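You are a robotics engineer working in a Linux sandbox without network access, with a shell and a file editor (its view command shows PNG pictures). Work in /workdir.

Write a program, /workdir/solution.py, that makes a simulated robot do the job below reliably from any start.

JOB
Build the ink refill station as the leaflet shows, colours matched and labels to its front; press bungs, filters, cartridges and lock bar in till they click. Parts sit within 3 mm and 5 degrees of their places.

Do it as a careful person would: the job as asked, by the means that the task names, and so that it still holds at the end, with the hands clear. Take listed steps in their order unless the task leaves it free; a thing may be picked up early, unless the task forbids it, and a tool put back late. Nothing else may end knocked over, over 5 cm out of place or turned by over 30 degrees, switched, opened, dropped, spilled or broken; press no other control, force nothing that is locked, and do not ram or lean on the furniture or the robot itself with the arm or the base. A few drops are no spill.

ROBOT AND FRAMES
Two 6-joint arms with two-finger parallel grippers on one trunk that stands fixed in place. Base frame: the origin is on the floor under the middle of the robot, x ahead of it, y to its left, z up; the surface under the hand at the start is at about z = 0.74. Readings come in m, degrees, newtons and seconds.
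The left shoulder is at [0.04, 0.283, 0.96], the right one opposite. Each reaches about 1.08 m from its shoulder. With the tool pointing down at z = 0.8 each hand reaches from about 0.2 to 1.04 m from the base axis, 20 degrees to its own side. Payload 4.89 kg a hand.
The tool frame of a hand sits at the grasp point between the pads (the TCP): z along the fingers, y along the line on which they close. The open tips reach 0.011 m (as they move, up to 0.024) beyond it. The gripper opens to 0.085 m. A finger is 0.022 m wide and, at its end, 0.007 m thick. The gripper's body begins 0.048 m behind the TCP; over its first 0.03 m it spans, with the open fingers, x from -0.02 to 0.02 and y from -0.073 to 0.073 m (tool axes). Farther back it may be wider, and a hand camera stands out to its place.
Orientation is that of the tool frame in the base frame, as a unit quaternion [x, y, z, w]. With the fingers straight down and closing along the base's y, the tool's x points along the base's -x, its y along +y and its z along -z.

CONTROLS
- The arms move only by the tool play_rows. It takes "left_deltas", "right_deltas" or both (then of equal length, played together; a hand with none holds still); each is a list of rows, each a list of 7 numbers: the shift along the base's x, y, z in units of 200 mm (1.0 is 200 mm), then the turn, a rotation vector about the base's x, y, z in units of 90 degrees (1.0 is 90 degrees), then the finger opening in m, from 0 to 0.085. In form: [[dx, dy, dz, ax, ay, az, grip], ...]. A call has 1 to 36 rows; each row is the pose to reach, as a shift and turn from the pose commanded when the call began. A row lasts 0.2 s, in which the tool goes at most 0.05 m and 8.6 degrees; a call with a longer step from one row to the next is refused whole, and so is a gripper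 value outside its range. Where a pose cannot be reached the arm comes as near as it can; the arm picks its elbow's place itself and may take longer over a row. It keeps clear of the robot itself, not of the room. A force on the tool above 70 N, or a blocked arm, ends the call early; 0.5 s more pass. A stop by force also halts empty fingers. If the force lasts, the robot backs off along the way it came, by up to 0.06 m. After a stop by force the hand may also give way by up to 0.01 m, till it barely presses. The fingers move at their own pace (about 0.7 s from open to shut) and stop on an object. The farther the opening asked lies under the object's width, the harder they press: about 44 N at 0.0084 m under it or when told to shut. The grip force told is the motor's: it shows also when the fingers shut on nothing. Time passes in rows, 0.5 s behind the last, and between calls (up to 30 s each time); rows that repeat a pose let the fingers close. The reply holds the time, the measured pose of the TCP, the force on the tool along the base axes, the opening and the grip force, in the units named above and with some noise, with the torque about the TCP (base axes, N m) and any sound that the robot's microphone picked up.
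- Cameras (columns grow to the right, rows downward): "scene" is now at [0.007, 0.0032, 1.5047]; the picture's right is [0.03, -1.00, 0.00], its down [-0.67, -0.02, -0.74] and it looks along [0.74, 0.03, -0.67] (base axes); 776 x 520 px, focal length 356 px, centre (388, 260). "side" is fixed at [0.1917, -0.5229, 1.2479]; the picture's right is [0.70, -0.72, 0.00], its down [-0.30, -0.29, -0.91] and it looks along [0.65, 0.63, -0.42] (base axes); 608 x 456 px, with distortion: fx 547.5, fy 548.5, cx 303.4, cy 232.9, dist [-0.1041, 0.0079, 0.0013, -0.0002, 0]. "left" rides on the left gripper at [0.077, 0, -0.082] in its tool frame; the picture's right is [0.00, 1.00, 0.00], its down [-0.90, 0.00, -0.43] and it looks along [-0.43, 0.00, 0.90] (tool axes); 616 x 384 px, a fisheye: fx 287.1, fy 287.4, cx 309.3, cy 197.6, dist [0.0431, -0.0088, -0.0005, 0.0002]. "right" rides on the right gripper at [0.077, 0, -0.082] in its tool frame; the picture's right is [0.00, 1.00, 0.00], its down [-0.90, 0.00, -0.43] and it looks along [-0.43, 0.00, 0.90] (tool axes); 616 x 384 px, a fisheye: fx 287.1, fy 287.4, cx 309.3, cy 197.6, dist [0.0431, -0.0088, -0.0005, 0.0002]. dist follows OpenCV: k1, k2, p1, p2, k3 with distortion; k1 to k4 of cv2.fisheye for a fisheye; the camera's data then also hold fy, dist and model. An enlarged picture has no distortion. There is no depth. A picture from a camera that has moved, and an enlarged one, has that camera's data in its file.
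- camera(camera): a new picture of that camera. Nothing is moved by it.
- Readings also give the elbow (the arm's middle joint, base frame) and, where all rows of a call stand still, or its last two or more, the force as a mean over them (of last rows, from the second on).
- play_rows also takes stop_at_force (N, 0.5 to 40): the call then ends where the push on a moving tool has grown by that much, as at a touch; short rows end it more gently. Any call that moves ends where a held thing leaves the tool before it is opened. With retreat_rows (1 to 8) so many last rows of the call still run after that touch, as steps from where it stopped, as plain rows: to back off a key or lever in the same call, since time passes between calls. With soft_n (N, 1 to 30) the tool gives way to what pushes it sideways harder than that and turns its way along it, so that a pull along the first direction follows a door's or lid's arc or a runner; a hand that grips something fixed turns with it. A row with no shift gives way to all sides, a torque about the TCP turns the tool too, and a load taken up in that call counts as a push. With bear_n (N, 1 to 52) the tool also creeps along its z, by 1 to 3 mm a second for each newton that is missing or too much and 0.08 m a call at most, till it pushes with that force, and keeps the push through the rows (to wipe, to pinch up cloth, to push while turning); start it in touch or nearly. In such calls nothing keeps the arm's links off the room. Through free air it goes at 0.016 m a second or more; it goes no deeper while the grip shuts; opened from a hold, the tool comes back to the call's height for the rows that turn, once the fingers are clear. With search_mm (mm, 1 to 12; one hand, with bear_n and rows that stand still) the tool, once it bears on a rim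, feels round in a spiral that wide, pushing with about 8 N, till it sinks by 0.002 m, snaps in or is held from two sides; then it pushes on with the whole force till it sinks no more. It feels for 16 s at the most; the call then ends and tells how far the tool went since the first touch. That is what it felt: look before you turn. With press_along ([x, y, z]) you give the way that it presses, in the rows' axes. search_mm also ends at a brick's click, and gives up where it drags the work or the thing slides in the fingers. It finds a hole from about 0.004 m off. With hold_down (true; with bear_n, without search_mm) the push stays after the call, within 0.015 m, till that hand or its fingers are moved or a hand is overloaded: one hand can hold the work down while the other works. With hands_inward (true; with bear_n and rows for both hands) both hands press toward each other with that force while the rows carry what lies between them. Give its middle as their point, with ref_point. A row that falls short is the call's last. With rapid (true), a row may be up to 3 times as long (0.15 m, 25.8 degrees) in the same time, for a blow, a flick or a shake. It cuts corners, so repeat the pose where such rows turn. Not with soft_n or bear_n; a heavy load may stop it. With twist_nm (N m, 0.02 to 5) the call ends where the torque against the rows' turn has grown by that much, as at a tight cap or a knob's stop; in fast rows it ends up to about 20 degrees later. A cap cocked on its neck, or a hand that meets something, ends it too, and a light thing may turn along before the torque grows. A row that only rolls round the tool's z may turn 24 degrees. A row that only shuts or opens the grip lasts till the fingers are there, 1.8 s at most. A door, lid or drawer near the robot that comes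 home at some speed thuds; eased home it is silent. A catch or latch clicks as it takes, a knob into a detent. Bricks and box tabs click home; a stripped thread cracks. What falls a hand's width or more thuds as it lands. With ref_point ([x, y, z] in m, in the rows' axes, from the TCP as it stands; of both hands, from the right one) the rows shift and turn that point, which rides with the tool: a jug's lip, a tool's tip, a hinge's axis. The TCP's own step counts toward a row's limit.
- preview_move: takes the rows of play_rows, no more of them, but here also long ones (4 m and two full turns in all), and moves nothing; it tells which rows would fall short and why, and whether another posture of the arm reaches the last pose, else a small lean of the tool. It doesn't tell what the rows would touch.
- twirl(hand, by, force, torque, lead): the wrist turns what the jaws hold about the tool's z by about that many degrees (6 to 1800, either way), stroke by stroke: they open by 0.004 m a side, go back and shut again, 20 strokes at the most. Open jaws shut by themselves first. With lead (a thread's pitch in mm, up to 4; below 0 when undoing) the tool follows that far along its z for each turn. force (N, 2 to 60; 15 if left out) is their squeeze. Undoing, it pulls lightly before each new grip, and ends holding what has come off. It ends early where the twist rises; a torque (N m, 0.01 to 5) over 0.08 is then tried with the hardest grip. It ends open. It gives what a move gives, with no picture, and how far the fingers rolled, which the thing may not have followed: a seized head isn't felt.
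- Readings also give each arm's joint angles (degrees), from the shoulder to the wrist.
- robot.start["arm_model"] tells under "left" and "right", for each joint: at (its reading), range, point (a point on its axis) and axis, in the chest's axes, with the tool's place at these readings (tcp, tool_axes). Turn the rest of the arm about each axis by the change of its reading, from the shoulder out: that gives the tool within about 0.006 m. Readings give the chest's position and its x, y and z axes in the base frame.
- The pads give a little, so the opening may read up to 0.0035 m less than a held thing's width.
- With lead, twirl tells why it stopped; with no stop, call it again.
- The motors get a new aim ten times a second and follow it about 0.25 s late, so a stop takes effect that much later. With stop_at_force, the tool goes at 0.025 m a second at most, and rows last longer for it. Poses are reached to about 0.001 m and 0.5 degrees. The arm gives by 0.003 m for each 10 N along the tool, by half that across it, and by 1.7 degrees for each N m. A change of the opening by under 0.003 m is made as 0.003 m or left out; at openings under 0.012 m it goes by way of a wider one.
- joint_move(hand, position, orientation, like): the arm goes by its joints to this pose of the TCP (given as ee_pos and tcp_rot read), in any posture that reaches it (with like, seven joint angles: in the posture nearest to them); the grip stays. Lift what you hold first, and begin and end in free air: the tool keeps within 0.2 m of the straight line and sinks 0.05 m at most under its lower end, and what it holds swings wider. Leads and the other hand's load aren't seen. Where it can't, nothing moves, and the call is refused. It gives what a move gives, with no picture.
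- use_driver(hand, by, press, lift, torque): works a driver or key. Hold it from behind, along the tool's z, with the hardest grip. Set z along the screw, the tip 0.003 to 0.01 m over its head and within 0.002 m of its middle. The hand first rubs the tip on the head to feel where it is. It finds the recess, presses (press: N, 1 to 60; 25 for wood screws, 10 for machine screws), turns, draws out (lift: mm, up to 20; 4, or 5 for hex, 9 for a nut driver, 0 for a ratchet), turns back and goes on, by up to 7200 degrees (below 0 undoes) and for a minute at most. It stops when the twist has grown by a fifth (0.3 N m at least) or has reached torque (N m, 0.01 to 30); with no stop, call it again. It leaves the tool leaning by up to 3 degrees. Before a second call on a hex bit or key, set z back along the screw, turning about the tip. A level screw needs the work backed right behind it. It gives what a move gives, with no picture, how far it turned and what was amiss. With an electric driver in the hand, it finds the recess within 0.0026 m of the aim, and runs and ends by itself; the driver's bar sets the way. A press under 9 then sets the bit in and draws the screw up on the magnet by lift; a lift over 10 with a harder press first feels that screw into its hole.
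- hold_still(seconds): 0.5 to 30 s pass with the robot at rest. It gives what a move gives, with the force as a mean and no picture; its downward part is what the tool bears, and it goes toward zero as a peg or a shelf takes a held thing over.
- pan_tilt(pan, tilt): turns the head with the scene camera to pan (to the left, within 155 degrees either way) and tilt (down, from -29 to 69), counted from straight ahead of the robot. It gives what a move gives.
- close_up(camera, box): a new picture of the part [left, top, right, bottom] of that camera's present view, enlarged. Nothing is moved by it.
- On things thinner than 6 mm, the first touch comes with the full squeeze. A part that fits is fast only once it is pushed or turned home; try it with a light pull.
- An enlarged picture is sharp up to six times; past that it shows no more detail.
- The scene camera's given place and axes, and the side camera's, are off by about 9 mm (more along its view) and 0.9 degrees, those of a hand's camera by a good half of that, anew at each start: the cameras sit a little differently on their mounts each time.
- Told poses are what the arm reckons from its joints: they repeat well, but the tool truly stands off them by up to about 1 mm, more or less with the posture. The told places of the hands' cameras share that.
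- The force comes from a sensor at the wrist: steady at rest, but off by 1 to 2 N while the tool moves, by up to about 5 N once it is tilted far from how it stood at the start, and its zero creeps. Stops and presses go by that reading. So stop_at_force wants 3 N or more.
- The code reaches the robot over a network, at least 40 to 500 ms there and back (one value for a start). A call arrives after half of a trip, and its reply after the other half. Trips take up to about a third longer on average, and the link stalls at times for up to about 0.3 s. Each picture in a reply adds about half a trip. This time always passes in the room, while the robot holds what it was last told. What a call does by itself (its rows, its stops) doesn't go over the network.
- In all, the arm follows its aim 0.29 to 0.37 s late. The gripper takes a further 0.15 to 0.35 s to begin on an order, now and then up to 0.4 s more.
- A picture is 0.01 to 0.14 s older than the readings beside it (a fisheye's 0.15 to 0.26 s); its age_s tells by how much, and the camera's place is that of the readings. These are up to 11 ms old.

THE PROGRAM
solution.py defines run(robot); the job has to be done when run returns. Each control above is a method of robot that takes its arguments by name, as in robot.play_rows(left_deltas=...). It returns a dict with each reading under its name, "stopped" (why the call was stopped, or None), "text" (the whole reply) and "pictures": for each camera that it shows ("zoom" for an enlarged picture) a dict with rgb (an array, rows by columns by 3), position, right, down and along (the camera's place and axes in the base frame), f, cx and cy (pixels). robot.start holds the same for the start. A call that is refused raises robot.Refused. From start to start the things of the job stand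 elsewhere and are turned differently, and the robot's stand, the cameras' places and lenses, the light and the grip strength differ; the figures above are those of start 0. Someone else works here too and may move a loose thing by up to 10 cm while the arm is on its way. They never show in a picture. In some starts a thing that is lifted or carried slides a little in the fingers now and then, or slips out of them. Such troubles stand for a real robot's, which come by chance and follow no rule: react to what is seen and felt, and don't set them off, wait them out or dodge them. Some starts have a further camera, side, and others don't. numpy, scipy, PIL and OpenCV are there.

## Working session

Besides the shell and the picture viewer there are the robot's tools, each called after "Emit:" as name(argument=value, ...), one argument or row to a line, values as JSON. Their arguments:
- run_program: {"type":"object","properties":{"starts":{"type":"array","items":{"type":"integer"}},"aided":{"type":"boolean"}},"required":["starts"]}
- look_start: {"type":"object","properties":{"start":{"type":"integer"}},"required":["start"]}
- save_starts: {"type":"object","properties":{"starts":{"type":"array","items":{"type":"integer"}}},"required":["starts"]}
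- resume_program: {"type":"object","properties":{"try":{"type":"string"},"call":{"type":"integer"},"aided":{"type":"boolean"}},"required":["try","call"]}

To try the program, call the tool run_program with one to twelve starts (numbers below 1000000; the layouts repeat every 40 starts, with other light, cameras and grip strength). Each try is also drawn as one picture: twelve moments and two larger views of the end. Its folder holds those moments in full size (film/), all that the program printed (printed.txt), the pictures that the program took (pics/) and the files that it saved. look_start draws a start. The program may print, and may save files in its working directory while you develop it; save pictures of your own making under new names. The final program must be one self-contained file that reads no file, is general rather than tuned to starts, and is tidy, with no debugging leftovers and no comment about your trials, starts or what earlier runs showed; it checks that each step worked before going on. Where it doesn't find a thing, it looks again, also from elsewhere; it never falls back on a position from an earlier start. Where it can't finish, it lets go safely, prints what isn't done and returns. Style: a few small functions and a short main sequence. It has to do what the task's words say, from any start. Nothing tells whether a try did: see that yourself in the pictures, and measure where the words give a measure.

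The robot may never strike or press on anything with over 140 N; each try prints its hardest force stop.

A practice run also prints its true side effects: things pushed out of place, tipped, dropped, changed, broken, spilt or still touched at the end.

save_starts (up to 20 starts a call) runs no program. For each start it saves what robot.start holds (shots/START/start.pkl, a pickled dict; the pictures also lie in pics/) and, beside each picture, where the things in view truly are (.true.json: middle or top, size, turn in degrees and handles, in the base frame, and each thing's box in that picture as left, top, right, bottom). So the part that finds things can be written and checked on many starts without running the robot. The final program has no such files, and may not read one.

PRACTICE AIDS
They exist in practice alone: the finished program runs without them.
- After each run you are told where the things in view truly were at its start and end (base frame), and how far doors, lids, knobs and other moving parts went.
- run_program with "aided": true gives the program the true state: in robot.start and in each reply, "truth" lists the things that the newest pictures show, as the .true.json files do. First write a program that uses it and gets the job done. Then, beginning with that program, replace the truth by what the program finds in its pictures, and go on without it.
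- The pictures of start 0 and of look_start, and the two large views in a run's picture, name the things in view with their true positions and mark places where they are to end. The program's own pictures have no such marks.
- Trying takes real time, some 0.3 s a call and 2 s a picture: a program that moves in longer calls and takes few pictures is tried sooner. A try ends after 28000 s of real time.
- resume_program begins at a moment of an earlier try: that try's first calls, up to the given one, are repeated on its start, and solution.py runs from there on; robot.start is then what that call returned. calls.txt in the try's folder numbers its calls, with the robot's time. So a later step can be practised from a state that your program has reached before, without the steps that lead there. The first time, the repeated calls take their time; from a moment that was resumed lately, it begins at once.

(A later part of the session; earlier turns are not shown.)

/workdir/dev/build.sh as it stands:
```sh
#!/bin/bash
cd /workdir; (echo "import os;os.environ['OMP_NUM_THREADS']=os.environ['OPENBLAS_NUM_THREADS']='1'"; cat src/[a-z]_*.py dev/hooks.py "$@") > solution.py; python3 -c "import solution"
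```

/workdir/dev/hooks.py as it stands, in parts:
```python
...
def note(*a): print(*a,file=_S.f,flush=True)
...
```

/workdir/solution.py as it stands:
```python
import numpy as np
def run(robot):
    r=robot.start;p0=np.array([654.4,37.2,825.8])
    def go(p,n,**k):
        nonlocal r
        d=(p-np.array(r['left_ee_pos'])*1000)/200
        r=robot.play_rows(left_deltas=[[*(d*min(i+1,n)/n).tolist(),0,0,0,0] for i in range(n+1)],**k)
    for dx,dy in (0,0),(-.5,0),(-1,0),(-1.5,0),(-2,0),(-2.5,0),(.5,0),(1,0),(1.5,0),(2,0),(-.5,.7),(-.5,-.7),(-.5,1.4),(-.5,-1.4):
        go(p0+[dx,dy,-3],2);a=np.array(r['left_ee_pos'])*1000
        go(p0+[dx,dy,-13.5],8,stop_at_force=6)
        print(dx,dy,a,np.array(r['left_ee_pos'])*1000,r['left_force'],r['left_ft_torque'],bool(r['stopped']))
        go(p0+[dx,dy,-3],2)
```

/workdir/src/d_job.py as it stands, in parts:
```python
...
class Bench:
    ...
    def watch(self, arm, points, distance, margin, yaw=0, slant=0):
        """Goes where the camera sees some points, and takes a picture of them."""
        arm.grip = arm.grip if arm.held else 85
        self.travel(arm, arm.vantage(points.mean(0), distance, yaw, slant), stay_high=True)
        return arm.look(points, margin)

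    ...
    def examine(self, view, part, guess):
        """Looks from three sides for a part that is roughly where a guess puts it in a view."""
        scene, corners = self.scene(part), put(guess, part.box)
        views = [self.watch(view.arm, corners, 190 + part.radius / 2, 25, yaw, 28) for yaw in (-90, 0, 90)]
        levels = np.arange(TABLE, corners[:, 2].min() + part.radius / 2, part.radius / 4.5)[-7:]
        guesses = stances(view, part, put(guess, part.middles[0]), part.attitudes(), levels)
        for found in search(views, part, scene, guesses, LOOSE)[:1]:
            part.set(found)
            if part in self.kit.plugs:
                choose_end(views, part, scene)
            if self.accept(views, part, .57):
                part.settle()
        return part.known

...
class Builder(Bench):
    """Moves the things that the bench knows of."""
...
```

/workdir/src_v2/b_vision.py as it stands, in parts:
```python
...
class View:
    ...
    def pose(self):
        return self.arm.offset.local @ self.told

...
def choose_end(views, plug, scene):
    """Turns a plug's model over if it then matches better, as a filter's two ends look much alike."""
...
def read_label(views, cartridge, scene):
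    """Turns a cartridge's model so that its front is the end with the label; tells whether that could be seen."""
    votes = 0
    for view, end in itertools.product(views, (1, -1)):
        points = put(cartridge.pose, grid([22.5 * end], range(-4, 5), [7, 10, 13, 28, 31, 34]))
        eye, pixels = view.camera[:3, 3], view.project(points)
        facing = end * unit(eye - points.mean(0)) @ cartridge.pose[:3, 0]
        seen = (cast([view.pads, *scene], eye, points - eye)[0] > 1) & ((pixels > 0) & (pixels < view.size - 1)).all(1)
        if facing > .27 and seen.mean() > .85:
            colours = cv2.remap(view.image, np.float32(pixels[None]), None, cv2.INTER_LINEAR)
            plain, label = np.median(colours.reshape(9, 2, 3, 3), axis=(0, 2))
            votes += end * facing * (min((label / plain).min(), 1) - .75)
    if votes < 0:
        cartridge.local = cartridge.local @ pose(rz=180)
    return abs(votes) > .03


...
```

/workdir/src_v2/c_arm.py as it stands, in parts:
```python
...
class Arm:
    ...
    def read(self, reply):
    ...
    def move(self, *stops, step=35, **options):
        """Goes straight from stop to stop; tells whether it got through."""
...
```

Emit:
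resume_program(
  try="019_start590029",
  call=301,
)

```text
start 590029: the program ran to its end; ended at 818 s after 42 calls; force stops 0; side effects: rf cart magenta is still touched; picture: runs/023_start590029/film.png
truly, at the start (base frame, m): refill station base middle [0.916, 0.06, 0.779], turned -79.0 degrees; black ink tank middle [0.763, 0.331, 0.779], turned -84.0 degrees; cyan ink tank middle [0.755, 0.195, 0.779], turned -72.0 degrees; magenta ink tank middle [0.73, 0.267, 0.779], turned -86.0 degrees; yellow ink tank middle [0.859, 0.307, 0.779], turned -80.0 degrees; clear dust hood middle [0.978, 0.34, 0.772], turned -93.0 degrees; black rubber bung middle [0.903, -0.175, 0.758], turned -85.0 degrees; white air filter middle [0.936, -0.137, 0.76], turned -85.0 degrees; black refill cartridge middle [0.717, -0.238, 0.761], turned -54.0 degrees; cyan rubber bung middle [0.909, -0.247, 0.758], turned -85.0 degrees; white air filter middle [0.939, -0.173, 0.76], turned -85.0 degrees; cyan refill cartridge middle [0.716, -0.056, 0.761], turned -80.0 degrees; magenta rubber bung middle [0.9, -0.14, 0.758], turned -85.0 degrees; white air filter middle [0.942, -0.208, 0.76], turned -85.0 degrees; magenta refill cartridge middle [0.739, -0.006, 0.761], turned -66.0 degrees; yellow rubber bung middle [0.906, -0.211, 0.758], turned -85.0 degrees
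truly, at the end (base frame, m): refill station base middle [0.698, 0.055, 0.779], turned -89.0 degrees; black ink tank middle [0.738, 0.107, 0.793], turned -90.0 degrees; cyan ink tank middle [0.738, 0.073, 0.793], turned -89.0 degrees; magenta ink tank middle [0.739, 0.039, 0.793], turned -89.0 degrees; yellow ink tank middle [0.739, 0.005, 0.793], turned -90.0 degrees; clear dust hood middle [0.978, 0.34, 0.772], turned -93.0 degrees; black rubber bung middle [0.726, 0.107, 0.834], turned -99.0 degrees; white air filter middle [0.753, 0.005, 0.837], turned -85.0 degrees; black refill cartridge middle [0.654, 0.106, 0.775], turned -89.0 degrees; cyan rubber bung middle [0.726, 0.073, 0.834], turned -90.0 degrees; white air filter middle [0.752, 0.107, 0.837], turned -71.0 degrees; cyan refill cartridge middle [0.654, 0.072, 0.775], turned -90.0 degrees; magenta rubber bung middle [0.727, 0.039, 0.834], turned -90.0 degrees; white air filter middle [0.752, 0.073, 0.837], turned -90.0 degrees; magenta refill cartridge middle [0.654, 0.035, 0.792], turned -89.0 degrees; yellow rubber bung middle [0.727, 0.004, 0.834], turned -91.0 degrees
0 0 [654.1  37.4 823. ] [654.4  37.4 814.9] [-0.6, 0.7, 4.7] [0.07, 0.08, 0.01] False
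-0.5 0 [654.2  38.1 823.6] [654.3  37.4 816.8] [0.3, 1.4, 0.3] [0.02, 0.1, -0.02] True
-1 0 [653.4  36.6 822.7] [654.1  37.5 814.8] [2.6, 0.4, 5.0] [0.03, 0.0, -0.01] False
-1.5 0 [653.4  37.5 822.8] [654.   37.4 816.4] [1.0, 0.2, 0.3] [0.01, -0.04, 0.0] True
-2 0 [652.7  37.5 822.7] [652.9  36.5 817.2] [0.6, 0.3, 1.0] [0.0, -0.02, -0.02] True
-2.5 0 [651.9  36.9 822.5] [652.9  36.9 816.9] [1.1, 0.6, 0.6] [-0.01, 0.0, -0.02] True
0.5 0 [654.6  38.  823.1] [654.7  36.7 817.1] [0.6, 0.4, 1.2] [0.0, 0.05, -0.01] True
1 0 [655.6  37.5 822.5] [654.2  37.4 816.6] [-1.4, 1.0, 0.5] [-0.05, 0.07, 0.0] True
1.5 0 [656.2  36.8 822.7] [655.7  37.4 817.9] [-0.4, -0.1, 0.5] [0.01, 0.01, 0.0] True
2 0 [656.9  36.5 823.6] [657.1  36.7 819.7] [0.8, -0.5, 1.0] [0.07, 0.08, 0.0] True
-0.5 0.7 [654.2  37.4 823.1] [653.9  37.7 814.7] [-0.5, 1.3, 4.9] [-0.09, 0.06, 0.0] False
-0.5 -0.7 [654.   36.4 823.6] [654.   37.5 814.7] [-0.5, 1.9, 5.7] [-0.12, 0.05, -0.01] False
-0.5 1.4 [653.7  38.2 823.2] [653.7  38.5 817. ] [0.9, -1.2, 0.3] [-0.11, 0.06, -0.04] True
-0.5 -1.4 [654.   36.  822.7] [654.   37.1 816.9] [-0.1, 2.3, 1.6] [0.22, 0.13, -0.01] True
```

```bash
cd /workdir && python3 - <<'E'
def sub(p,old,new):
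    s=open(p).read();assert s.count(old)==1,(p,old);open(p,'w').write(s.replace(old,new))
sub('src/b_vision.py','''        if facing > .27 and seen.mean() > .85:
            colours = cv2.remap(view.image, np.float32(pixels[None]), None, cv2.INTER_LINEAR)
            plain, label = np.median(colours.reshape(9, 2, 3, 3), axis=(0, 2))
''','''        if facing > .27 and seen.mean() > .6:
            colours = cv2.remap(view.image, np.float32(pixels[None]), None, cv2.INTER_LINEAR)
            colours[0, ~seen] = np.nan
            plain, label = np.nanmedian(colours.reshape(9, 2, 3, 3), axis=(0, 2))
''')
sub('src/d_job.py','''                choose_end(views, part, scene)
''','''                choose_end(views, part, scene)
            elif part in self.kit.cartridges and not read_label(views, part, scene):
                views.append(self.watch(view.arm, part.corners, 190, 25, slant=-20))
''')
sub('src/d_job.py','''"""Looks from three sides for a part that is roughly where a guess puts it in a view."""''','''"""Looks from three sides, and from above if need be, for a part that is roughly where a guess puts it."""''')
E
cat > dev/exp5.py <<'E'

# ======== mis-aim the first insertion of each cartridge
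_rng=np.random.default_rng();_seen=set();_lu=Builder.line_up
def _mis(b,part,turn):
    at=_lu(b,part,turn)
    if part in b.kit.cartridges and part not in _seen:
        _seen.add(part);dx=_rng.choice([2.5,2.5,3.5,-2.5,-3.5]);note('MISAIM',part.name,dx);at=pose(dx)@at
    return at
Builder.line_up=_mis
E
dev/build.sh dev/exp5.py; grep -h -o "grasp_force[^,]*" runs/01[345]*/log.txt | head -2
```

```text
(no output)
```

Emit:
run_program(
  starts=[590029,170,171,172,173,174],
)

```text
start 590029: the program ran to its end; ended at 813 s after 334 calls; force stops 0; side effects: none; picture: runs/024_start590029/film.png
truly, at the start (base frame, m): refill station base middle [0.916, 0.06, 0.779], turned -79.0 degrees; black ink tank middle [0.763, 0.331, 0.779], turned -84.0 degrees; cyan ink tank middle [0.755, 0.195, 0.779], turned -72.0 degrees; magenta ink tank middle [0.73, 0.267, 0.779], turned -86.0 degrees; yellow ink tank middle [0.859, 0.307, 0.779], turned -80.0 degrees; clear dust hood middle [0.978, 0.34, 0.772], turned -93.0 degrees; black rubber bung middle [0.903, -0.175, 0.758], turned -85.0 degrees; white air filter middle [0.936, -0.137, 0.76], turned -85.0 degrees; black refill cartridge middle [0.717, -0.238, 0.761], turned -54.0 degrees; cyan rubber bung middle [0.909, -0.247, 0.758], turned -85.0 degrees; white air filter middle [0.939, -0.173, 0.76], turned -85.0 degrees; cyan refill cartridge middle [0.716, -0.056, 0.761], turned -80.0 degrees; magenta rubber bung middle [0.9, -0.14, 0.758], turned -85.0 degrees; white air filter middle [0.942, -0.208, 0.76], turned -85.0 degrees; magenta refill cartridge middle [0.739, -0.006, 0.761], turned -66.0 degrees; yellow rubber bung middle [0.906, -0.211, 0.758], turned -85.0 degrees
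truly, at the end (base frame, m): refill station base middle [0.698, 0.056, 0.779], turned -90.0 degrees; black ink tank middle [0.738, 0.107, 0.793], turned -90.0 degrees; cyan ink tank middle [0.738, 0.073, 0.793], turned -90.0 degrees; magenta ink tank middle [0.738, 0.039, 0.793], turned -90.0 degrees; yellow ink tank middle [0.739, 0.005, 0.793], turned -90.0 degrees; clear dust hood middle [0.738, 0.056, 0.84], turned -90.0 degrees; black rubber bung middle [0.726, 0.107, 0.834], turned -91.0 degrees; white air filter middle [0.753, 0.005, 0.837], turned -87.0 degrees; black refill cartridge middle [0.654, 0.107, 0.775], turned -90.0 degrees; cyan rubber bung middle [0.726, 0.073, 0.834], turned -91.0 degrees; white air filter middle [0.752, 0.107, 0.837], turned -72.0 degrees; cyan refill cartridge middle [0.654, 0.073, 0.775], turned -90.0 degrees; magenta rubber bung middle [0.726, 0.039, 0.834], turned -91.0 degrees; white air filter middle [0.752, 0.073, 0.837], turned -115.0 degrees; magenta refill cartridge middle [0.654, 0.039, 0.775], turned -90.0 degrees; yellow rubber bung middle [0.727, 0.005, 0.834], turned -91.0 degrees
cyan cartridge: it slipped out of the fingers; trying again
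The station is built.

start 170: the program ran to its end; ended at 1022 s after 403 calls; force stops 0; side effects: none; picture: runs/024_start170/film.png
truly, at the start (base frame, m): refill station base middle [0.894, 0.062, 0.779], turned -97.0 degrees; black ink tank middle [0.777, 0.345, 0.779], turned -93.0 degrees; cyan ink tank middle [0.769, 0.228, 0.779], turned -70.0 degrees; magenta ink tank middle [0.896, 0.455, 0.779], turned -107.0 degrees; yellow ink tank middle [0.867, 0.313, 0.779], turned -65.0 degrees; clear dust hood middle [1.0, 0.322, 0.772], turned -69.0 degrees; black rubber bung middle [0.906, -0.15, 0.758], turned -84.0 degrees; white air filter middle [0.938, -0.111, 0.76], turned -84.0 degrees; black refill cartridge middle [0.729, -0.12, 0.761], turned -84.0 degrees; cyan rubber bung middle [0.913, -0.222, 0.758], turned -84.0 degrees; white air filter middle [0.942, -0.147, 0.76], turned -84.0 degrees; cyan refill cartridge middle [0.829, -0.138, 0.761], turned -102.0 degrees; magenta rubber bung middle [0.902, -0.114, 0.758], turned -84.0 degrees; white air filter middle [0.945, -0.182, 0.76], turned -84.0 degrees; magenta refill cartridge middle [0.75, 0.002, 0.761], turned -68.0 degrees; yellow rubber bung middle [0.909, -0.186, 0.758], turned -84.0 degrees
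truly, at the end (base frame, m): refill station base middle [0.699, 0.056, 0.779], turned -90.0 degrees; black ink tank middle [0.74, 0.107, 0.793], turned -90.0 degrees; cyan ink tank middle [0.74, 0.073, 0.793], turned -90.0 degrees; magenta ink tank middle [0.739, 0.039, 0.793], turned -90.0 degrees; yellow ink tank middle [0.739, 0.005, 0.793], turned -90.0 degrees; clear dust hood middle [0.739, 0.056, 0.84], turned -91.0 degrees; black rubber bung middle [0.728, 0.107, 0.834], turned -91.0 degrees; white air filter middle [0.753, 0.005, 0.837], turned -94.0 degrees; black refill cartridge middle [0.656, 0.108, 0.775], turned -90.0 degrees; cyan rubber bung middle [0.728, 0.073, 0.834], turned -93.0 degrees; white air filter middle [0.753, 0.039, 0.837], turned -91.0 degrees; cyan refill cartridge middle [0.655, 0.074, 0.775], turned -90.0 degrees; magenta rubber bung middle [0.727, 0.04, 0.834], turned -92.0 degrees; white air filter middle [0.754, 0.107, 0.837], turned -76.0 degrees; magenta refill cartridge middle [0.655, 0.04, 0.775], turned -91.0 degrees; yellow rubber bung middle [0.727, 0.005, 0.835], turned -89.0 degrees
lock bar: it slipped out of the fingers; trying again
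The station is built.

start 171: the program ran to its end; ended at 968 s after 375 calls; force stops 0; side effects: none; picture: runs/024_start171/film.png
truly, at the start (base frame, m): refill station base middle [0.929, 0.08, 0.779], turned -84.0 degrees; black ink tank middle [0.743, 0.227, 0.779], turned -89.0 degrees; cyan ink tank middle [0.755, 0.092, 0.779], turned -84.0 degrees; magenta ink tank middle [0.783, 0.345, 0.779], turned -58.0 degrees; yellow ink tank middle [0.833, 0.232, 0.779], turned -83.0 degrees; clear dust hood middle [0.949, 0.341, 0.772], turned -100.0 degrees; black rubber bung middle [0.882, -0.108, 0.758], turned -81.0 degrees; white air filter middle [0.912, -0.067, 0.76], turned -81.0 degrees; black refill cartridge middle [0.723, -0.228, 0.761], turned -109.0 degrees; cyan rubber bung middle [0.894, -0.179, 0.758], turned -81.0 degrees; white air filter middle [0.918, -0.102, 0.76], turned -81.0 degrees; cyan refill cartridge middle [0.7, -0.052, 0.761], turned -125.0 degrees; magenta rubber bung middle [0.877, -0.073, 0.758], turned -81.0 degrees; white air filter middle [0.923, -0.138, 0.76], turned -81.0 degrees; magenta refill cartridge middle [0.791, -0.028, 0.761], turned -53.0 degrees; yellow rubber bung middle [0.888, -0.144, 0.758], turned -81.0 degrees
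truly, at the end (base frame, m): refill station base middle [0.698, 0.056, 0.779], turned -90.0 degrees; black ink tank middle [0.738, 0.107, 0.793], turned -90.0 degrees; cyan ink tank middle [0.738, 0.073, 0.793], turned -90.0 degrees; magenta ink tank middle [0.738, 0.039, 0.793], turned -90.0 degrees; yellow ink tank middle [0.738, 0.005, 0.793], turned -91.0 degrees; clear dust hood middle [0.738, 0.056, 0.84], turned -90.0 degrees; black rubber bung middle [0.726, 0.107, 0.834], turned -92.0 degrees; white air filter middle [0.752, 0.039, 0.837], turned -124.0 degrees; black refill cartridge middle [0.654, 0.107, 0.775], turned -90.0 degrees; cyan rubber bung middle [0.726, 0.073, 0.834], turned -78.0 degrees; white air filter middle [0.752, 0.073, 0.837], turned -93.0 degrees; cyan refill cartridge middle [0.654, 0.073, 0.775], turned -90.0 degrees; magenta rubber bung middle [0.726, 0.039, 0.834], turned -98.0 degrees; white air filter middle [0.752, 0.107, 0.837], turned -77.0 degrees; magenta refill cartridge middle [0.654, 0.039, 0.775], turned -90.0 degrees; yellow rubber bung middle [0.726, 0.005, 0.834], turned -89.0 degrees
cyan tank: it slipped out of the fingers; trying again
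The station is built.

start 172: the program ran to its end; ended at 774 s after 333 calls; force stops 0; side effects: none; picture: runs/024_start172/film.png
truly, at the start (base frame, m): refill station base middle [0.9, 0.041, 0.779], turned -90.0 degrees; black ink tank middle [0.819, 0.335, 0.779], turned -125.0 degrees; cyan ink tank middle [0.755, 0.098, 0.779], turned -95.0 degrees; magenta ink tank middle [0.791, 0.433, 0.779], turned -88.0 degrees; yellow ink tank middle [0.875, 0.214, 0.779], turned -84.0 degrees; clear dust hood middle [1.0, 0.302, 0.772], turned -94.0 degrees; black rubber bung middle [0.894, -0.176, 0.758], turned -104.0 degrees; white air filter middle [0.938, -0.149, 0.76], turned -104.0 degrees; black refill cartridge middle [0.724, -0.227, 0.761], turned -60.0 degrees; cyan rubber bung middle [0.877, -0.246, 0.758], turned -104.0 degrees; white air filter middle [0.929, -0.184, 0.76], turned -104.0 degrees; cyan refill cartridge middle [0.756, -0.099, 0.761], turned -85.0 degrees; magenta rubber bung middle [0.903, -0.141, 0.758], turned -104.0 degrees; white air filter middle [0.921, -0.219, 0.76], turned -104.0 degrees; magenta refill cartridge middle [0.725, -0.055, 0.761], turned -106.0 degrees; yellow rubber bung middle [0.886, -0.211, 0.758], turned -104.0 degrees
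truly, at the end (base frame, m): refill station base middle [0.699, 0.057, 0.779], turned -90.0 degrees; black ink tank middle [0.739, 0.108, 0.793], turned -90.0 degrees; cyan ink tank middle [0.739, 0.074, 0.793], turned -90.0 degrees; magenta ink tank middle [0.739, 0.04, 0.793], turned -90.0 degrees; yellow ink tank middle [0.739, 0.006, 0.793], turned -90.0 degrees; clear dust hood middle [0.739, 0.057, 0.84], turned -90.0 degrees; black rubber bung middle [0.727, 0.108, 0.834], turned -106.0 degrees; white air filter middle [0.753, 0.006, 0.837], turned -101.0 degrees; black refill cartridge middle [0.655, 0.108, 0.775], turned -90.0 degrees; cyan rubber bung middle [0.727, 0.074, 0.834], turned -105.0 degrees; white air filter middle [0.753, 0.04, 0.837], turned -116.0 degrees; cyan refill cartridge middle [0.655, 0.074, 0.775], turned -90.0 degrees; magenta rubber bung middle [0.727, 0.04, 0.834], turned -106.0 degrees; white air filter middle [0.753, 0.074, 0.837], turned -116.0 degrees; magenta refill cartridge middle [0.655, 0.04, 0.775], turned -90.0 degrees; yellow rubber bung middle [0.727, 0.006, 0.834], turned -101.0 degrees
The station is built.

start 173: the program ran to its end; ended at 710 s after 326 calls; force stops 0; side effects: none; picture: runs/024_start173/film.png
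truly, at the start (base frame, m): refill station base middle [0.861, 0.077, 0.779], turned -83.0 degrees; black ink tank middle [0.771, 0.251, 0.779], turned -117.0 degrees; cyan ink tank middle [0.846, 0.223, 0.779], turned -90.0 degrees; magenta ink tank middle [0.773, 0.329, 0.779], turned -76.0 degrees; yellow ink tank middle [0.869, 0.33, 0.779], turned -100.0 degrees; clear dust hood middle [0.962, 0.295, 0.772], turned -86.0 degrees; black rubber bung middle [0.898, -0.153, 0.758], turned -100.0 degrees; white air filter middle [0.94, -0.124, 0.76], turned -100.0 degrees; black refill cartridge middle [0.794, -0.235, 0.761], turned -107.0 degrees; cyan rubber bung middle [0.885, -0.224, 0.758], turned -100.0 degrees; white air filter middle [0.933, -0.159, 0.76], turned -100.0 degrees; cyan refill cartridge middle [0.732, -0.067, 0.761], turned -98.0 degrees; magenta rubber bung middle [0.904, -0.118, 0.758], turned -100.0 degrees; white air filter middle [0.927, -0.195, 0.76], turned -100.0 degrees; magenta refill cartridge middle [0.794, -0.112, 0.761], turned -126.0 degrees; yellow rubber bung middle [0.891, -0.188, 0.758], turned -100.0 degrees
truly, at the end (base frame, m): refill station base middle [0.699, 0.058, 0.779], turned -90.0 degrees; black ink tank middle [0.74, 0.109, 0.793], turned -90.0 degrees; cyan ink tank middle [0.74, 0.075, 0.793], turned -90.0 degrees; magenta ink tank middle [0.74, 0.041, 0.793], turned -90.0 degrees; yellow ink tank middle [0.739, 0.007, 0.793], turned -90.0 degrees; clear dust hood middle [0.739, 0.058, 0.84], turned -90.0 degrees; black rubber bung middle [0.728, 0.109, 0.834], turned -105.0 degrees; white air filter middle [0.753, 0.007, 0.837], turned -103.0 degrees; black refill cartridge middle [0.655, 0.109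, 0.775], turned -90.0 degrees; cyan rubber bung middle [0.728, 0.075, 0.835], turned -105.0 degrees; white air filter middle [0.754, 0.041, 0.837], turned -121.0 degrees; cyan refill cartridge middle [0.655, 0.075, 0.775], turned -91.0 degrees; magenta rubber bung middle [0.728, 0.041, 0.834], turned -104.0 degrees; white air filter middle [0.754, 0.075, 0.837], turned -90.0 degrees; magenta refill cartridge middle [0.655, 0.041, 0.775], turned -90.0 degrees; yellow rubber bung middle [0.727, 0.007, 0.835], turned -106.0 degrees
The station is built.

start 174: the program ran to its end; ended at 807 s after 332 calls; force stops 0; side effects: none; picture: runs/024_start174/film.png
truly, at the start (base frame, m): refill station base middle [0.873, 0.038, 0.779], turned -88.0 degrees; black ink tank middle [0.762, 0.217, 0.779], turned -64.0 degrees; cyan ink tank middle [0.872, 0.212, 0.779], turned -63.0 degrees; magenta ink tank middle [0.855, 0.344, 0.779], turned -113.0 degrees; yellow ink tank middle [0.834, 0.274, 0.779], turned -83.0 degrees; clear dust hood middle [0.975, 0.306, 0.772], turned -105.0 degrees; black rubber bung middle [0.898, -0.164, 0.758], turned -93.0 degrees; white air filter middle [0.936, -0.13, 0.76], turned -93.0 degrees; black refill cartridge middle [0.941, -0.297, 0.761], turned -48.0 degrees; cyan rubber bung middle [0.895, -0.236, 0.758], turned -93.0 degrees; white air filter middle [0.934, -0.166, 0.76], turned -93.0 degrees; cyan refill cartridge middle [0.714, -0.078, 0.761], turned -125.0 degrees; magenta rubber bung middle [0.9, -0.128, 0.758], turned -93.0 degrees; white air filter middle [0.932, -0.202, 0.76], turned -93.0 degrees; magenta refill cartridge middle [0.8, -0.107, 0.761], turned -82.0 degrees; yellow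 rubber bung middle [0.896, -0.2, 0.758], turned -93.0 degrees
truly, at the end (base frame, m): refill station base middle [0.695, 0.055, 0.779], turned -89.0 degrees; black ink tank middle [0.735, 0.107, 0.793], turned -89.0 degrees; cyan ink tank middle [0.735, 0.073, 0.793], turned -90.0 degrees; magenta ink tank middle [0.736, 0.039, 0.793], turned -89.0 degrees; yellow ink tank middle [0.736, 0.005, 0.793], turned -89.0 degrees; clear dust hood middle [0.735, 0.056, 0.84], turned -89.0 degrees; black rubber bung middle [0.723, 0.107, 0.834], turned -88.0 degrees; white air filter middle [0.75, 0.005, 0.837], turned -103.0 degrees; black refill cartridge middle [0.65, 0.106, 0.775], turned -90.0 degrees; cyan rubber bung middle [0.723, 0.073, 0.834], turned -92.0 degrees; white air filter middle [0.749, 0.073, 0.837], turned -94.0 degrees; cyan refill cartridge middle [0.651, 0.072, 0.775], turned -89.0 degrees; magenta rubber bung middle [0.724, 0.039, 0.834], turned -104.0 degrees; white air filter middle [0.749, 0.107, 0.837], turned -73.0 degrees; magenta refill cartridge middle [0.651, 0.038, 0.775], turned -90.0 degrees; yellow rubber bung middle [0.724, 0.005, 0.834], turned -89.0 degrees
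The station is built.
```

```bash
cd /workdir; for d in runs/024_*; do echo "== $d"; sed -n "/INSTALL \['black cartridge'\]/,/INSTALL \['lock bar'\]/p" $d/log.txt | grep -E "MISAIM|push|PRESS|SEEK|found|doubt|SETBACK" | cut -c1-130; done
```

```text
== runs/024_start170
MISAIM black cartridge -2.5
  push black cartridge 29 off [1.84 0.31] short -0.3 True
MISAIM cyan cartridge -3.5
  push cyan cartridge 29 off [ 2.9  -0.08] short -0.2 True
MISAIM magenta cartridge -2.5
  push magenta cartridge 29 off [ 1.88 -0.01] short 0.1 True
MISAIM yellow cartridge 2.5
  push yellow cartridge 29 off [-1.8   0.04] short -0.4 True
== runs/024_start171
MISAIM black cartridge 2.5
  push black cartridge 29 off [-2.31 -0.04] short -0.0 True
MISAIM cyan cartridge 3.5
  push cyan cartridge 29 off [-2.93  0.24] short -0.3 True
MISAIM magenta cartridge -2.5
  push magenta cartridge 29 off [2.1  0.45] short -0.0 True
MISAIM yellow cartridge 2.5
  push yellow cartridge 29 off [-2.08 -0.62] short -0.2 True
== runs/024_start172
MISAIM black cartridge -2.5
  push black cartridge 29 off [2.46 1.1 ] short 3.6 True
MISAIM cyan cartridge -2.5
  push cyan cartridge 29 off [1.93 0.16] short 0.2 True
MISAIM magenta cartridge 2.5
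  push magenta cartridge 29 off [-2.34 -0.2 ] short -0.1 True
MISAIM yellow cartridge 2.5
  push yellow cartridge 29 off [-2.26 -0.18] short -0.1 True
== runs/024_start173
MISAIM black cartridge -2.5
  push black cartridge 29 off [ 2.32 -0.52] short -0.4 True
MISAIM cyan cartridge 2.5
  push cyan cartridge 29 off [-2.03 -0.17] short -0.3 True
MISAIM magenta cartridge 2.5
  push magenta cartridge 29 off [-2.32 -0.27] short -0.1 True
MISAIM yellow cartridge 2.5
  push yellow cartridge 29 off [-1.81  0.44] short -0.3 True
== runs/024_start174
MISAIM black cartridge -2.5
  push black cartridge 29 off [2.24 0.5 ] short 0.1 True
MISAIM cyan cartridge -3.5
  push cyan cartridge 29 off [2.33 0.2 ] short -0.1 True
MISAIM magenta cartridge 3.5
  push magenta cartridge 29 off [-2.97  0.06] short 0.1 True
MISAIM yellow cartridge 2.5
  push yellow cartridge 29 off [-2.11  0.36] short -0.2 True
== runs/024_start590029
MISAIM black cartridge -2.5
  push black cartridge 29 off [1.9  0.42] short 0.1 True
MISAIM cyan cartridge -3.5
  push cyan cartridge 29 off [2.8  0.22] short -0.2 True
MISAIM magenta cartridge 2.5
  push magenta cartridge 29 off [-2.41 -0.24] short 0.2 True
MISAIM yellow cartridge 2.5
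  push yellow cartridge 29 off [-2.02  0.12] short -0.2 True
```

```bash
cd /workdir && cat > dev/exp5.py <<'E'

# ======== mis-aim some first insertions
_rng=np.random.default_rng(int.from_bytes(_os.urandom(4),'big'));_todo=None;_lu=Builder.line_up
def _mis(b,part,turn):
    global _todo
    K=b.kit
    if _todo is None: _todo={*K.cartridges[1:],K.cartridges[0] if _rng.random()<.5 else None,K.parts[_rng.integers(12)],K.parts[16+_rng.integers(2)]}
    at=_lu(b,part,turn)
    if part in _todo:
        _todo.remove(part);d=_rng.choice([5.5,7,8,-6])
        way=at[:3,0]*np.sign(at[0,0]+1e-9)*[1,1,0];note('MISAIM',part.name,d*way);at=pose(*d*way)@at
        b.arm.move(pose(*d*way)@b.arm.pose)
    return at
Builder.line_up=_mis
E
dev/build.sh dev/exp5.py
```

```text
(no output)
```

Emit:
run_program(
  starts=[590029,170,171,172,173,174],
)

```text
start 590029: the program ran to its end; ended at 2728 s after 592 calls; force stops 0; side effects: none; picture: runs/025_start590029/film.png
truly, at the start (base frame, m): refill station base middle [0.916, 0.06, 0.779], turned -79.0 degrees; black ink tank middle [0.763, 0.331, 0.779], turned -84.0 degrees; cyan ink tank middle [0.755, 0.195, 0.779], turned -72.0 degrees; magenta ink tank middle [0.73, 0.267, 0.779], turned -86.0 degrees; yellow ink tank middle [0.859, 0.307, 0.779], turned -80.0 degrees; clear dust hood middle [0.978, 0.34, 0.772], turned -93.0 degrees; black rubber bung middle [0.903, -0.175, 0.758], turned -85.0 degrees; white air filter middle [0.936, -0.137, 0.76], turned -85.0 degrees; black refill cartridge middle [0.717, -0.238, 0.761], turned -54.0 degrees; cyan rubber bung middle [0.909, -0.247, 0.758], turned -85.0 degrees; white air filter middle [0.939, -0.173, 0.76], turned -85.0 degrees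; cyan refill cartridge middle [0.716, -0.056, 0.761], turned -80.0 degrees; magenta rubber bung middle [0.9, -0.14, 0.758], turned -85.0 degrees; white air filter middle [0.942, -0.208, 0.76], turned -85.0 degrees; magenta refill cartridge middle [0.739, -0.006, 0.761], turned -66.0 degrees; yellow rubber bung middle [0.906, -0.211, 0.758], turned -85.0 degrees
truly, at the end (base frame, m): refill station base middle [0.698, 0.055, 0.779], turned -90.0 degrees; black ink tank middle [0.738, 0.107, 0.793], turned -90.0 degrees; cyan ink tank middle [0.738, 0.073, 0.793], turned -90.0 degrees; magenta ink tank middle [0.738, 0.038, 0.793], turned -90.0 degrees; yellow ink tank middle [0.739, 0.004, 0.793], turned -90.0 degrees; clear dust hood middle [0.978, 0.34, 0.772], turned -93.0 degrees; black rubber bung middle [0.726, 0.107, 0.834], turned -91.0 degrees; white air filter middle [0.753, 0.004, 0.837], turned -87.0 degrees; black refill cartridge middle [0.654, 0.11, 0.784], turned -90.0 degrees; cyan rubber bung middle [0.726, 0.072, 0.834], turned -88.0 degrees; white air filter middle [0.752, 0.038, 0.837], turned -82.0 degrees; cyan refill cartridge middle [0.72, -0.139, 0.761], turned -90.0 degrees; magenta rubber bung middle [0.726, 0.038, 0.834], turned -94.0 degrees; white air filter middle [0.752, 0.107, 0.837], turned -71.0 degrees; magenta refill cartridge middle [0.619, -0.119, 0.761], turned -90.0 degrees; yellow rubber bung middle [0.727, 0.004, 0.834], turned -90.0 degrees
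filter for magenta: it slipped out of the fingers; trying again
black cartridge: it is no longer where it was; trying again
black cartridge: it is no longer where it was; trying again
black cartridge: there is no room for the fingers; trying again
black cartridge: there is no room for the fingers; trying again
black cartridge: there is no room for the fingers; trying again
black cartridge: there is no room for the fingers; trying again
black cartridge: there is no room for the fingers; trying again
black cartridge: there is no room for the fingers; trying again
black cartridge: there is no room for the fingers; trying again
Stopped: the black cartridge could not be brought to its place. Not in place: black cartridge, cyan cartridge, magenta cartridge, yellow cartridge, lock bar, hood

start 170: the program ran to its end; ended at 1836 s after 486 calls; force stops 1, the hardest at 70 N; side effects: none; picture: runs/025_start170/film.png
truly, at the start (base frame, m): refill station base middle [0.894, 0.062, 0.779], turned -97.0 degrees; black ink tank middle [0.777, 0.345, 0.779], turned -93.0 degrees; cyan ink tank middle [0.769, 0.228, 0.779], turned -70.0 degrees; magenta ink tank middle [0.896, 0.455, 0.779], turned -107.0 degrees; yellow ink tank middle [0.867, 0.313, 0.779], turned -65.0 degrees; clear dust hood middle [1.0, 0.322, 0.772], turned -69.0 degrees; black rubber bung middle [0.906, -0.15, 0.758], turned -84.0 degrees; white air filter middle [0.938, -0.111, 0.76], turned -84.0 degrees; black refill cartridge middle [0.729, -0.12, 0.761], turned -84.0 degrees; cyan rubber bung middle [0.913, -0.222, 0.758], turned -84.0 degrees; white air filter middle [0.942, -0.147, 0.76], turned -84.0 degrees; cyan refill cartridge middle [0.829, -0.138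, 0.761], turned -102.0 degrees; magenta rubber bung middle [0.902, -0.114, 0.758], turned -84.0 degrees; white air filter middle [0.945, -0.182, 0.76], turned -84.0 degrees; magenta refill cartridge middle [0.75, 0.002, 0.761], turned -68.0 degrees; yellow rubber bung middle [0.909, -0.186, 0.758], turned -84.0 degrees
truly, at the end (base frame, m): refill station base middle [0.78, 0.165, 0.779], turned -10.0 degrees; black ink tank middle [0.761, 0.353, 0.766], turned -12.0 degrees; cyan ink tank middle [0.77, 0.208, 0.793], turned -10.0 degrees; magenta ink tank middle [0.804, 0.202, 0.793], turned -10.0 degrees; yellow ink tank middle [0.838, 0.196, 0.793], turned -10.0 degrees; clear dust hood middle [1.0, 0.322, 0.772], turned -69.0 degrees; black rubber bung middle [0.769, 0.394, 0.778], turned -4.0 degrees; white air filter middle [0.938, -0.111, 0.76], turned -84.0 degrees; black refill cartridge middle [0.729, -0.12, 0.761], turned -84.0 degrees; cyan rubber bung middle [0.768, 0.196, 0.835], turned -9.0 degrees; white air filter middle [0.942, -0.147, 0.76], turned -84.0 degrees; cyan refill cartridge middle [0.829, -0.138, 0.761], turned -102.0 degrees; magenta rubber bung middle [0.802, 0.19, 0.835], turned -9.0 degrees; white air filter middle [0.859, 0.244, 0.752], turned -169.0 degrees; magenta refill cartridge middle [0.64, -0.119, 0.761], turned -90.0 degrees; yellow rubber bung middle [0.835, 0.184, 0.834], turned -138.0 degrees
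yellow bung: it slipped out of the fingers; trying again
filter for black: there is no room for the fingers; trying again
filter for black: there is no room for the fingers; trying again
filter for black: there is no room for the fingers; trying again
filter for black: there is no room for the fingers; trying again
filter for black: it slipped out of the fingers; trying again
Stopped: the filter for black is not to be found. Not in place: filter for black, filter for cyan, filter for magenta, filter for yellow, black cartridge, cyan cartridge, magenta cartridge, yellow cartridge, lock bar, hood

start 171: the program ran to its end; ended at 1997 s after 610 calls; force stops 0; side effects: none; picture: runs/025_start171/film.png
truly, at the start (base frame, m): refill station base middle [0.929, 0.08, 0.779], turned -84.0 degrees; black ink tank middle [0.743, 0.227, 0.779], turned -89.0 degrees; cyan ink tank middle [0.755, 0.092, 0.779], turned -84.0 degrees; magenta ink tank middle [0.783, 0.345, 0.779], turned -58.0 degrees; yellow ink tank middle [0.833, 0.232, 0.779], turned -83.0 degrees; clear dust hood middle [0.949, 0.341, 0.772], turned -100.0 degrees; black rubber bung middle [0.882, -0.108, 0.758], turned -81.0 degrees; white air filter middle [0.912, -0.067, 0.76], turned -81.0 degrees; black refill cartridge middle [0.723, -0.228, 0.761], turned -109.0 degrees; cyan rubber bung middle [0.894, -0.179, 0.758], turned -81.0 degrees; white air filter middle [0.918, -0.102, 0.76], turned -81.0 degrees; cyan refill cartridge middle [0.7, -0.052, 0.761], turned -125.0 degrees; magenta rubber bung middle [0.877, -0.073, 0.758], turned -81.0 degrees; white air filter middle [0.923, -0.138, 0.76], turned -81.0 degrees; magenta refill cartridge middle [0.791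, -0.028, 0.761], turned -53.0 degrees; yellow rubber bung middle [0.888, -0.144, 0.758], turned -81.0 degrees
truly, at the end (base frame, m): refill station base middle [0.695, 0.058, 0.779], turned -90.0 degrees; black ink tank middle [0.735, 0.109, 0.793], turned -90.0 degrees; cyan ink tank middle [0.734, 0.075, 0.793], turned -90.0 degrees; magenta ink tank middle [0.735, 0.041, 0.793], turned -90.0 degrees; yellow ink tank middle [0.735, 0.007, 0.793], turned -90.0 degrees; clear dust hood middle [0.735, 0.058, 0.84], turned -90.0 degrees; black rubber bung middle [0.723, 0.109, 0.835], turned -92.0 degrees; white air filter middle [0.749, 0.007, 0.837], turned -93.0 degrees; black refill cartridge middle [0.651, 0.109, 0.775], turned -91.0 degrees; cyan rubber bung middle [0.722, 0.075, 0.834], turned -80.0 degrees; white air filter middle [0.749, 0.041, 0.837], turned -93.0 degrees; cyan refill cartridge middle [0.651, 0.075, 0.775], turned -91.0 degrees; magenta rubber bung middle [0.723, 0.041, 0.835], turned -29.0 degrees; white air filter middle [0.748, 0.075, 0.837], turned -171.0 degrees; magenta refill cartridge middle [0.651, 0.041, 0.775], turned -91.0 degrees; yellow rubber bung middle [0.723, 0.007, 0.834], turned -90.0 degrees
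base: it is no longer where it was; trying again
magenta bung: it slipped out of the fingers; trying again
black cartridge: it slipped out of the fingers; trying again
lock bar: it slipped out of the fingers; trying again
The station is built.

start 172: the program ran to its end; ended at 1558 s after 523 calls; force stops 0; side effects: none; picture: runs/025_start172/film.png
truly, at the start (base frame, m): refill station base middle [0.9, 0.041, 0.779], turned -90.0 degrees; black ink tank middle [0.819, 0.335, 0.779], turned -125.0 degrees; cyan ink tank middle [0.755, 0.098, 0.779], turned -95.0 degrees; magenta ink tank middle [0.791, 0.433, 0.779], turned -88.0 degrees; yellow ink tank middle [0.875, 0.214, 0.779], turned -84.0 degrees; clear dust hood middle [1.0, 0.302, 0.772], turned -94.0 degrees; black rubber bung middle [0.894, -0.176, 0.758], turned -104.0 degrees; white air filter middle [0.938, -0.149, 0.76], turned -104.0 degrees; black refill cartridge middle [0.724, -0.227, 0.761], turned -60.0 degrees; cyan rubber bung middle [0.877, -0.246, 0.758], turned -104.0 degrees; white air filter middle [0.929, -0.184, 0.76], turned -104.0 degrees; cyan refill cartridge middle [0.756, -0.099, 0.761], turned -85.0 degrees; magenta rubber bung middle [0.903, -0.141, 0.758], turned -104.0 degrees; white air filter middle [0.921, -0.219, 0.76], turned -104.0 degrees; magenta refill cartridge middle [0.725, -0.055, 0.761], turned -106.0 degrees; yellow rubber bung middle [0.886, -0.211, 0.758], turned -104.0 degrees
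truly, at the end (base frame, m): refill station base middle [0.699, 0.057, 0.779], turned -90.0 degrees; black ink tank middle [0.739, 0.108, 0.793], turned -90.0 degrees; cyan ink tank middle [0.739, 0.074, 0.793], turned -90.0 degrees; magenta ink tank middle [0.738, 0.04, 0.793], turned -90.0 degrees; yellow ink tank middle [0.739, 0.006, 0.793], turned -90.0 degrees; clear dust hood middle [0.738, 0.057, 0.84], turned -90.0 degrees; black rubber bung middle [0.727, 0.108, 0.834], turned -106.0 degrees; white air filter middle [0.753, 0.006, 0.837], turned -101.0 degrees; black refill cartridge middle [0.655, 0.108, 0.775], turned -90.0 degrees; cyan rubber bung middle [0.727, 0.074, 0.834], turned -106.0 degrees; white air filter middle [0.753, 0.074, 0.837], turned -117.0 degrees; cyan refill cartridge middle [0.655, 0.074, 0.775], turned -90.0 degrees; magenta rubber bung middle [0.726, 0.04, 0.834], turned -103.0 degrees; white air filter middle [0.753, 0.108, 0.837], turned -103.0 degrees; magenta refill cartridge middle [0.655, 0.04, 0.775], turned -89.0 degrees; yellow rubber bung middle [0.727, 0.006, 0.834], turned -102.0 degrees
yellow tank: it slipped out of the fingers; trying again
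filter for yellow: the right arm was stopped on its way; trying again
The station is built.

start 173: the program ran to its end; ended at 2562 s after 626 calls; force stops 0; side effects: none; picture: runs/025_start173/film.png
truly, at the start (base frame, m): refill station base middle [0.861, 0.077, 0.779], turned -83.0 degrees; black ink tank middle [0.771, 0.251, 0.779], turned -117.0 degrees; cyan ink tank middle [0.846, 0.223, 0.779], turned -90.0 degrees; magenta ink tank middle [0.773, 0.329, 0.779], turned -76.0 degrees; yellow ink tank middle [0.869, 0.33, 0.779], turned -100.0 degrees; clear dust hood middle [0.962, 0.295, 0.772], turned -86.0 degrees; black rubber bung middle [0.898, -0.153, 0.758], turned -100.0 degrees; white air filter middle [0.94, -0.124, 0.76], turned -100.0 degrees; black refill cartridge middle [0.794, -0.235, 0.761], turned -107.0 degrees; cyan rubber bung middle [0.885, -0.224, 0.758], turned -100.0 degrees; white air filter middle [0.933, -0.159, 0.76], turned -100.0 degrees; cyan refill cartridge middle [0.732, -0.067, 0.761], turned -98.0 degrees; magenta rubber bung middle [0.904, -0.118, 0.758], turned -100.0 degrees; white air filter middle [0.927, -0.195, 0.76], turned -100.0 degrees; magenta refill cartridge middle [0.794, -0.112, 0.761], turned -126.0 degrees; yellow rubber bung middle [0.891, -0.188, 0.758], turned -100.0 degrees
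truly, at the end (base frame, m): refill station base middle [0.699, 0.058, 0.779], turned -90.0 degrees; black ink tank middle [0.74, 0.109, 0.793], turned -90.0 degrees; cyan ink tank middle [0.74, 0.075, 0.793], turned -90.0 degrees; magenta ink tank middle [0.74, 0.041, 0.793], turned -90.0 degrees; yellow ink tank middle [0.74, 0.007, 0.793], turned -90.0 degrees; clear dust hood middle [0.962, 0.295, 0.772], turned -86.0 degrees; black rubber bung middle [0.728, 0.109, 0.834], turned -108.0 degrees; white air filter middle [0.754, 0.007, 0.837], turned -102.0 degrees; black refill cartridge middle [0.655, 0.109, 0.775], turned -90.0 degrees; cyan rubber bung middle [0.728, 0.075, 0.834], turned -105.0 degrees; white air filter middle [0.754, 0.075, 0.837], turned -91.0 degrees; cyan refill cartridge middle [0.655, 0.075, 0.775], turned -90.0 degrees; magenta rubber bung middle [0.728, 0.041, 0.834], turned -104.0 degrees; white air filter middle [0.754, 0.109, 0.837], turned -75.0 degrees; magenta refill cartridge middle [0.655, 0.042, 0.776], turned -90.0 degrees; yellow rubber bung middle [0.728, 0.007, 0.834], turned -104.0 degrees
black cartridge: there is no room for the fingers; trying again
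yellow cartridge: it is no longer where it was; trying again
yellow cartridge: it is no longer where it was; trying again
yellow cartridge: it is no longer where it was; trying again
yellow cartridge: it is no longer where it was; trying again
yellow cartridge: it is no longer where it was; trying again
yellow cartridge: it is no longer where it was; trying again
Stopped: the yellow cartridge could not be brought to its place. Not in place: yellow cartridge, lock bar, hood

start 174: the program ran to its end; ended at 2241 s after 624 calls; force stops 0; side effects: none; picture: runs/025_start174/film.png
truly, at the start (base frame, m): refill station base middle [0.873, 0.038, 0.779], turned -88.0 degrees; black ink tank middle [0.762, 0.217, 0.779], turned -64.0 degrees; cyan ink tank middle [0.872, 0.212, 0.779], turned -63.0 degrees; magenta ink tank middle [0.855, 0.344, 0.779], turned -113.0 degrees; yellow ink tank middle [0.834, 0.274, 0.779], turned -83.0 degrees; clear dust hood middle [0.975, 0.306, 0.772], turned -105.0 degrees; black rubber bung middle [0.898, -0.164, 0.758], turned -93.0 degrees; white air filter middle [0.936, -0.13, 0.76], turned -93.0 degrees; black refill cartridge middle [0.941, -0.297, 0.761], turned -48.0 degrees; cyan rubber bung middle [0.895, -0.236, 0.758], turned -93.0 degrees; white air filter middle [0.934, -0.166, 0.76], turned -93.0 degrees; cyan refill cartridge middle [0.714, -0.078, 0.761], turned -125.0 degrees; magenta rubber bung middle [0.9, -0.128, 0.758], turned -93.0 degrees; white air filter middle [0.932, -0.202, 0.76], turned -93.0 degrees; magenta refill cartridge middle [0.8, -0.107, 0.761], turned -82.0 degrees; yellow rubber bung middle [0.896, -0.2, 0.758], turned -93.0 degrees
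truly, at the end (base frame, m): refill station base middle [0.696, 0.055, 0.779], turned -90.0 degrees; black ink tank middle [0.736, 0.107, 0.793], turned -90.0 degrees; cyan ink tank middle [0.736, 0.073, 0.793], turned -90.0 degrees; magenta ink tank middle [0.736, 0.038, 0.793], turned -90.0 degrees; yellow ink tank middle [0.735, 0.005, 0.793], turned -90.0 degrees; clear dust hood middle [0.736, 0.055, 0.84], turned -90.0 degrees; black rubber bung middle [0.724, 0.107, 0.834], turned -90.0 degrees; white air filter middle [0.749, 0.005, 0.837], turned -117.0 degrees; black refill cartridge middle [0.652, 0.107, 0.775], turned -90.0 degrees; cyan rubber bung middle [0.724, 0.073, 0.834], turned -89.0 degrees; white air filter middle [0.75, 0.073, 0.837], turned -93.0 degrees; cyan refill cartridge middle [0.652, 0.072, 0.775], turned -90.0 degrees; magenta rubber bung middle [0.724, 0.039, 0.834], turned -105.0 degrees; white air filter middle [0.75, 0.106, 0.837], turned -70.0 degrees; magenta refill cartridge middle [0.652, 0.039, 0.775], turned -90.0 degrees; yellow rubber bung middle [0.723, 0.005, 0.834], turned -89.0 degrees
filter for yellow: it did not go into its seat; trying again
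filter for yellow: it slipped out of the fingers; trying again
cyan cartridge: it slipped out of the fingers; trying again
hood: it slipped out of the fingers; trying again
hood: it slipped out of the fingers; trying again
hood: it did not go into its seat; trying again
hood: it is no longer where it was; trying again
The station is built.
```

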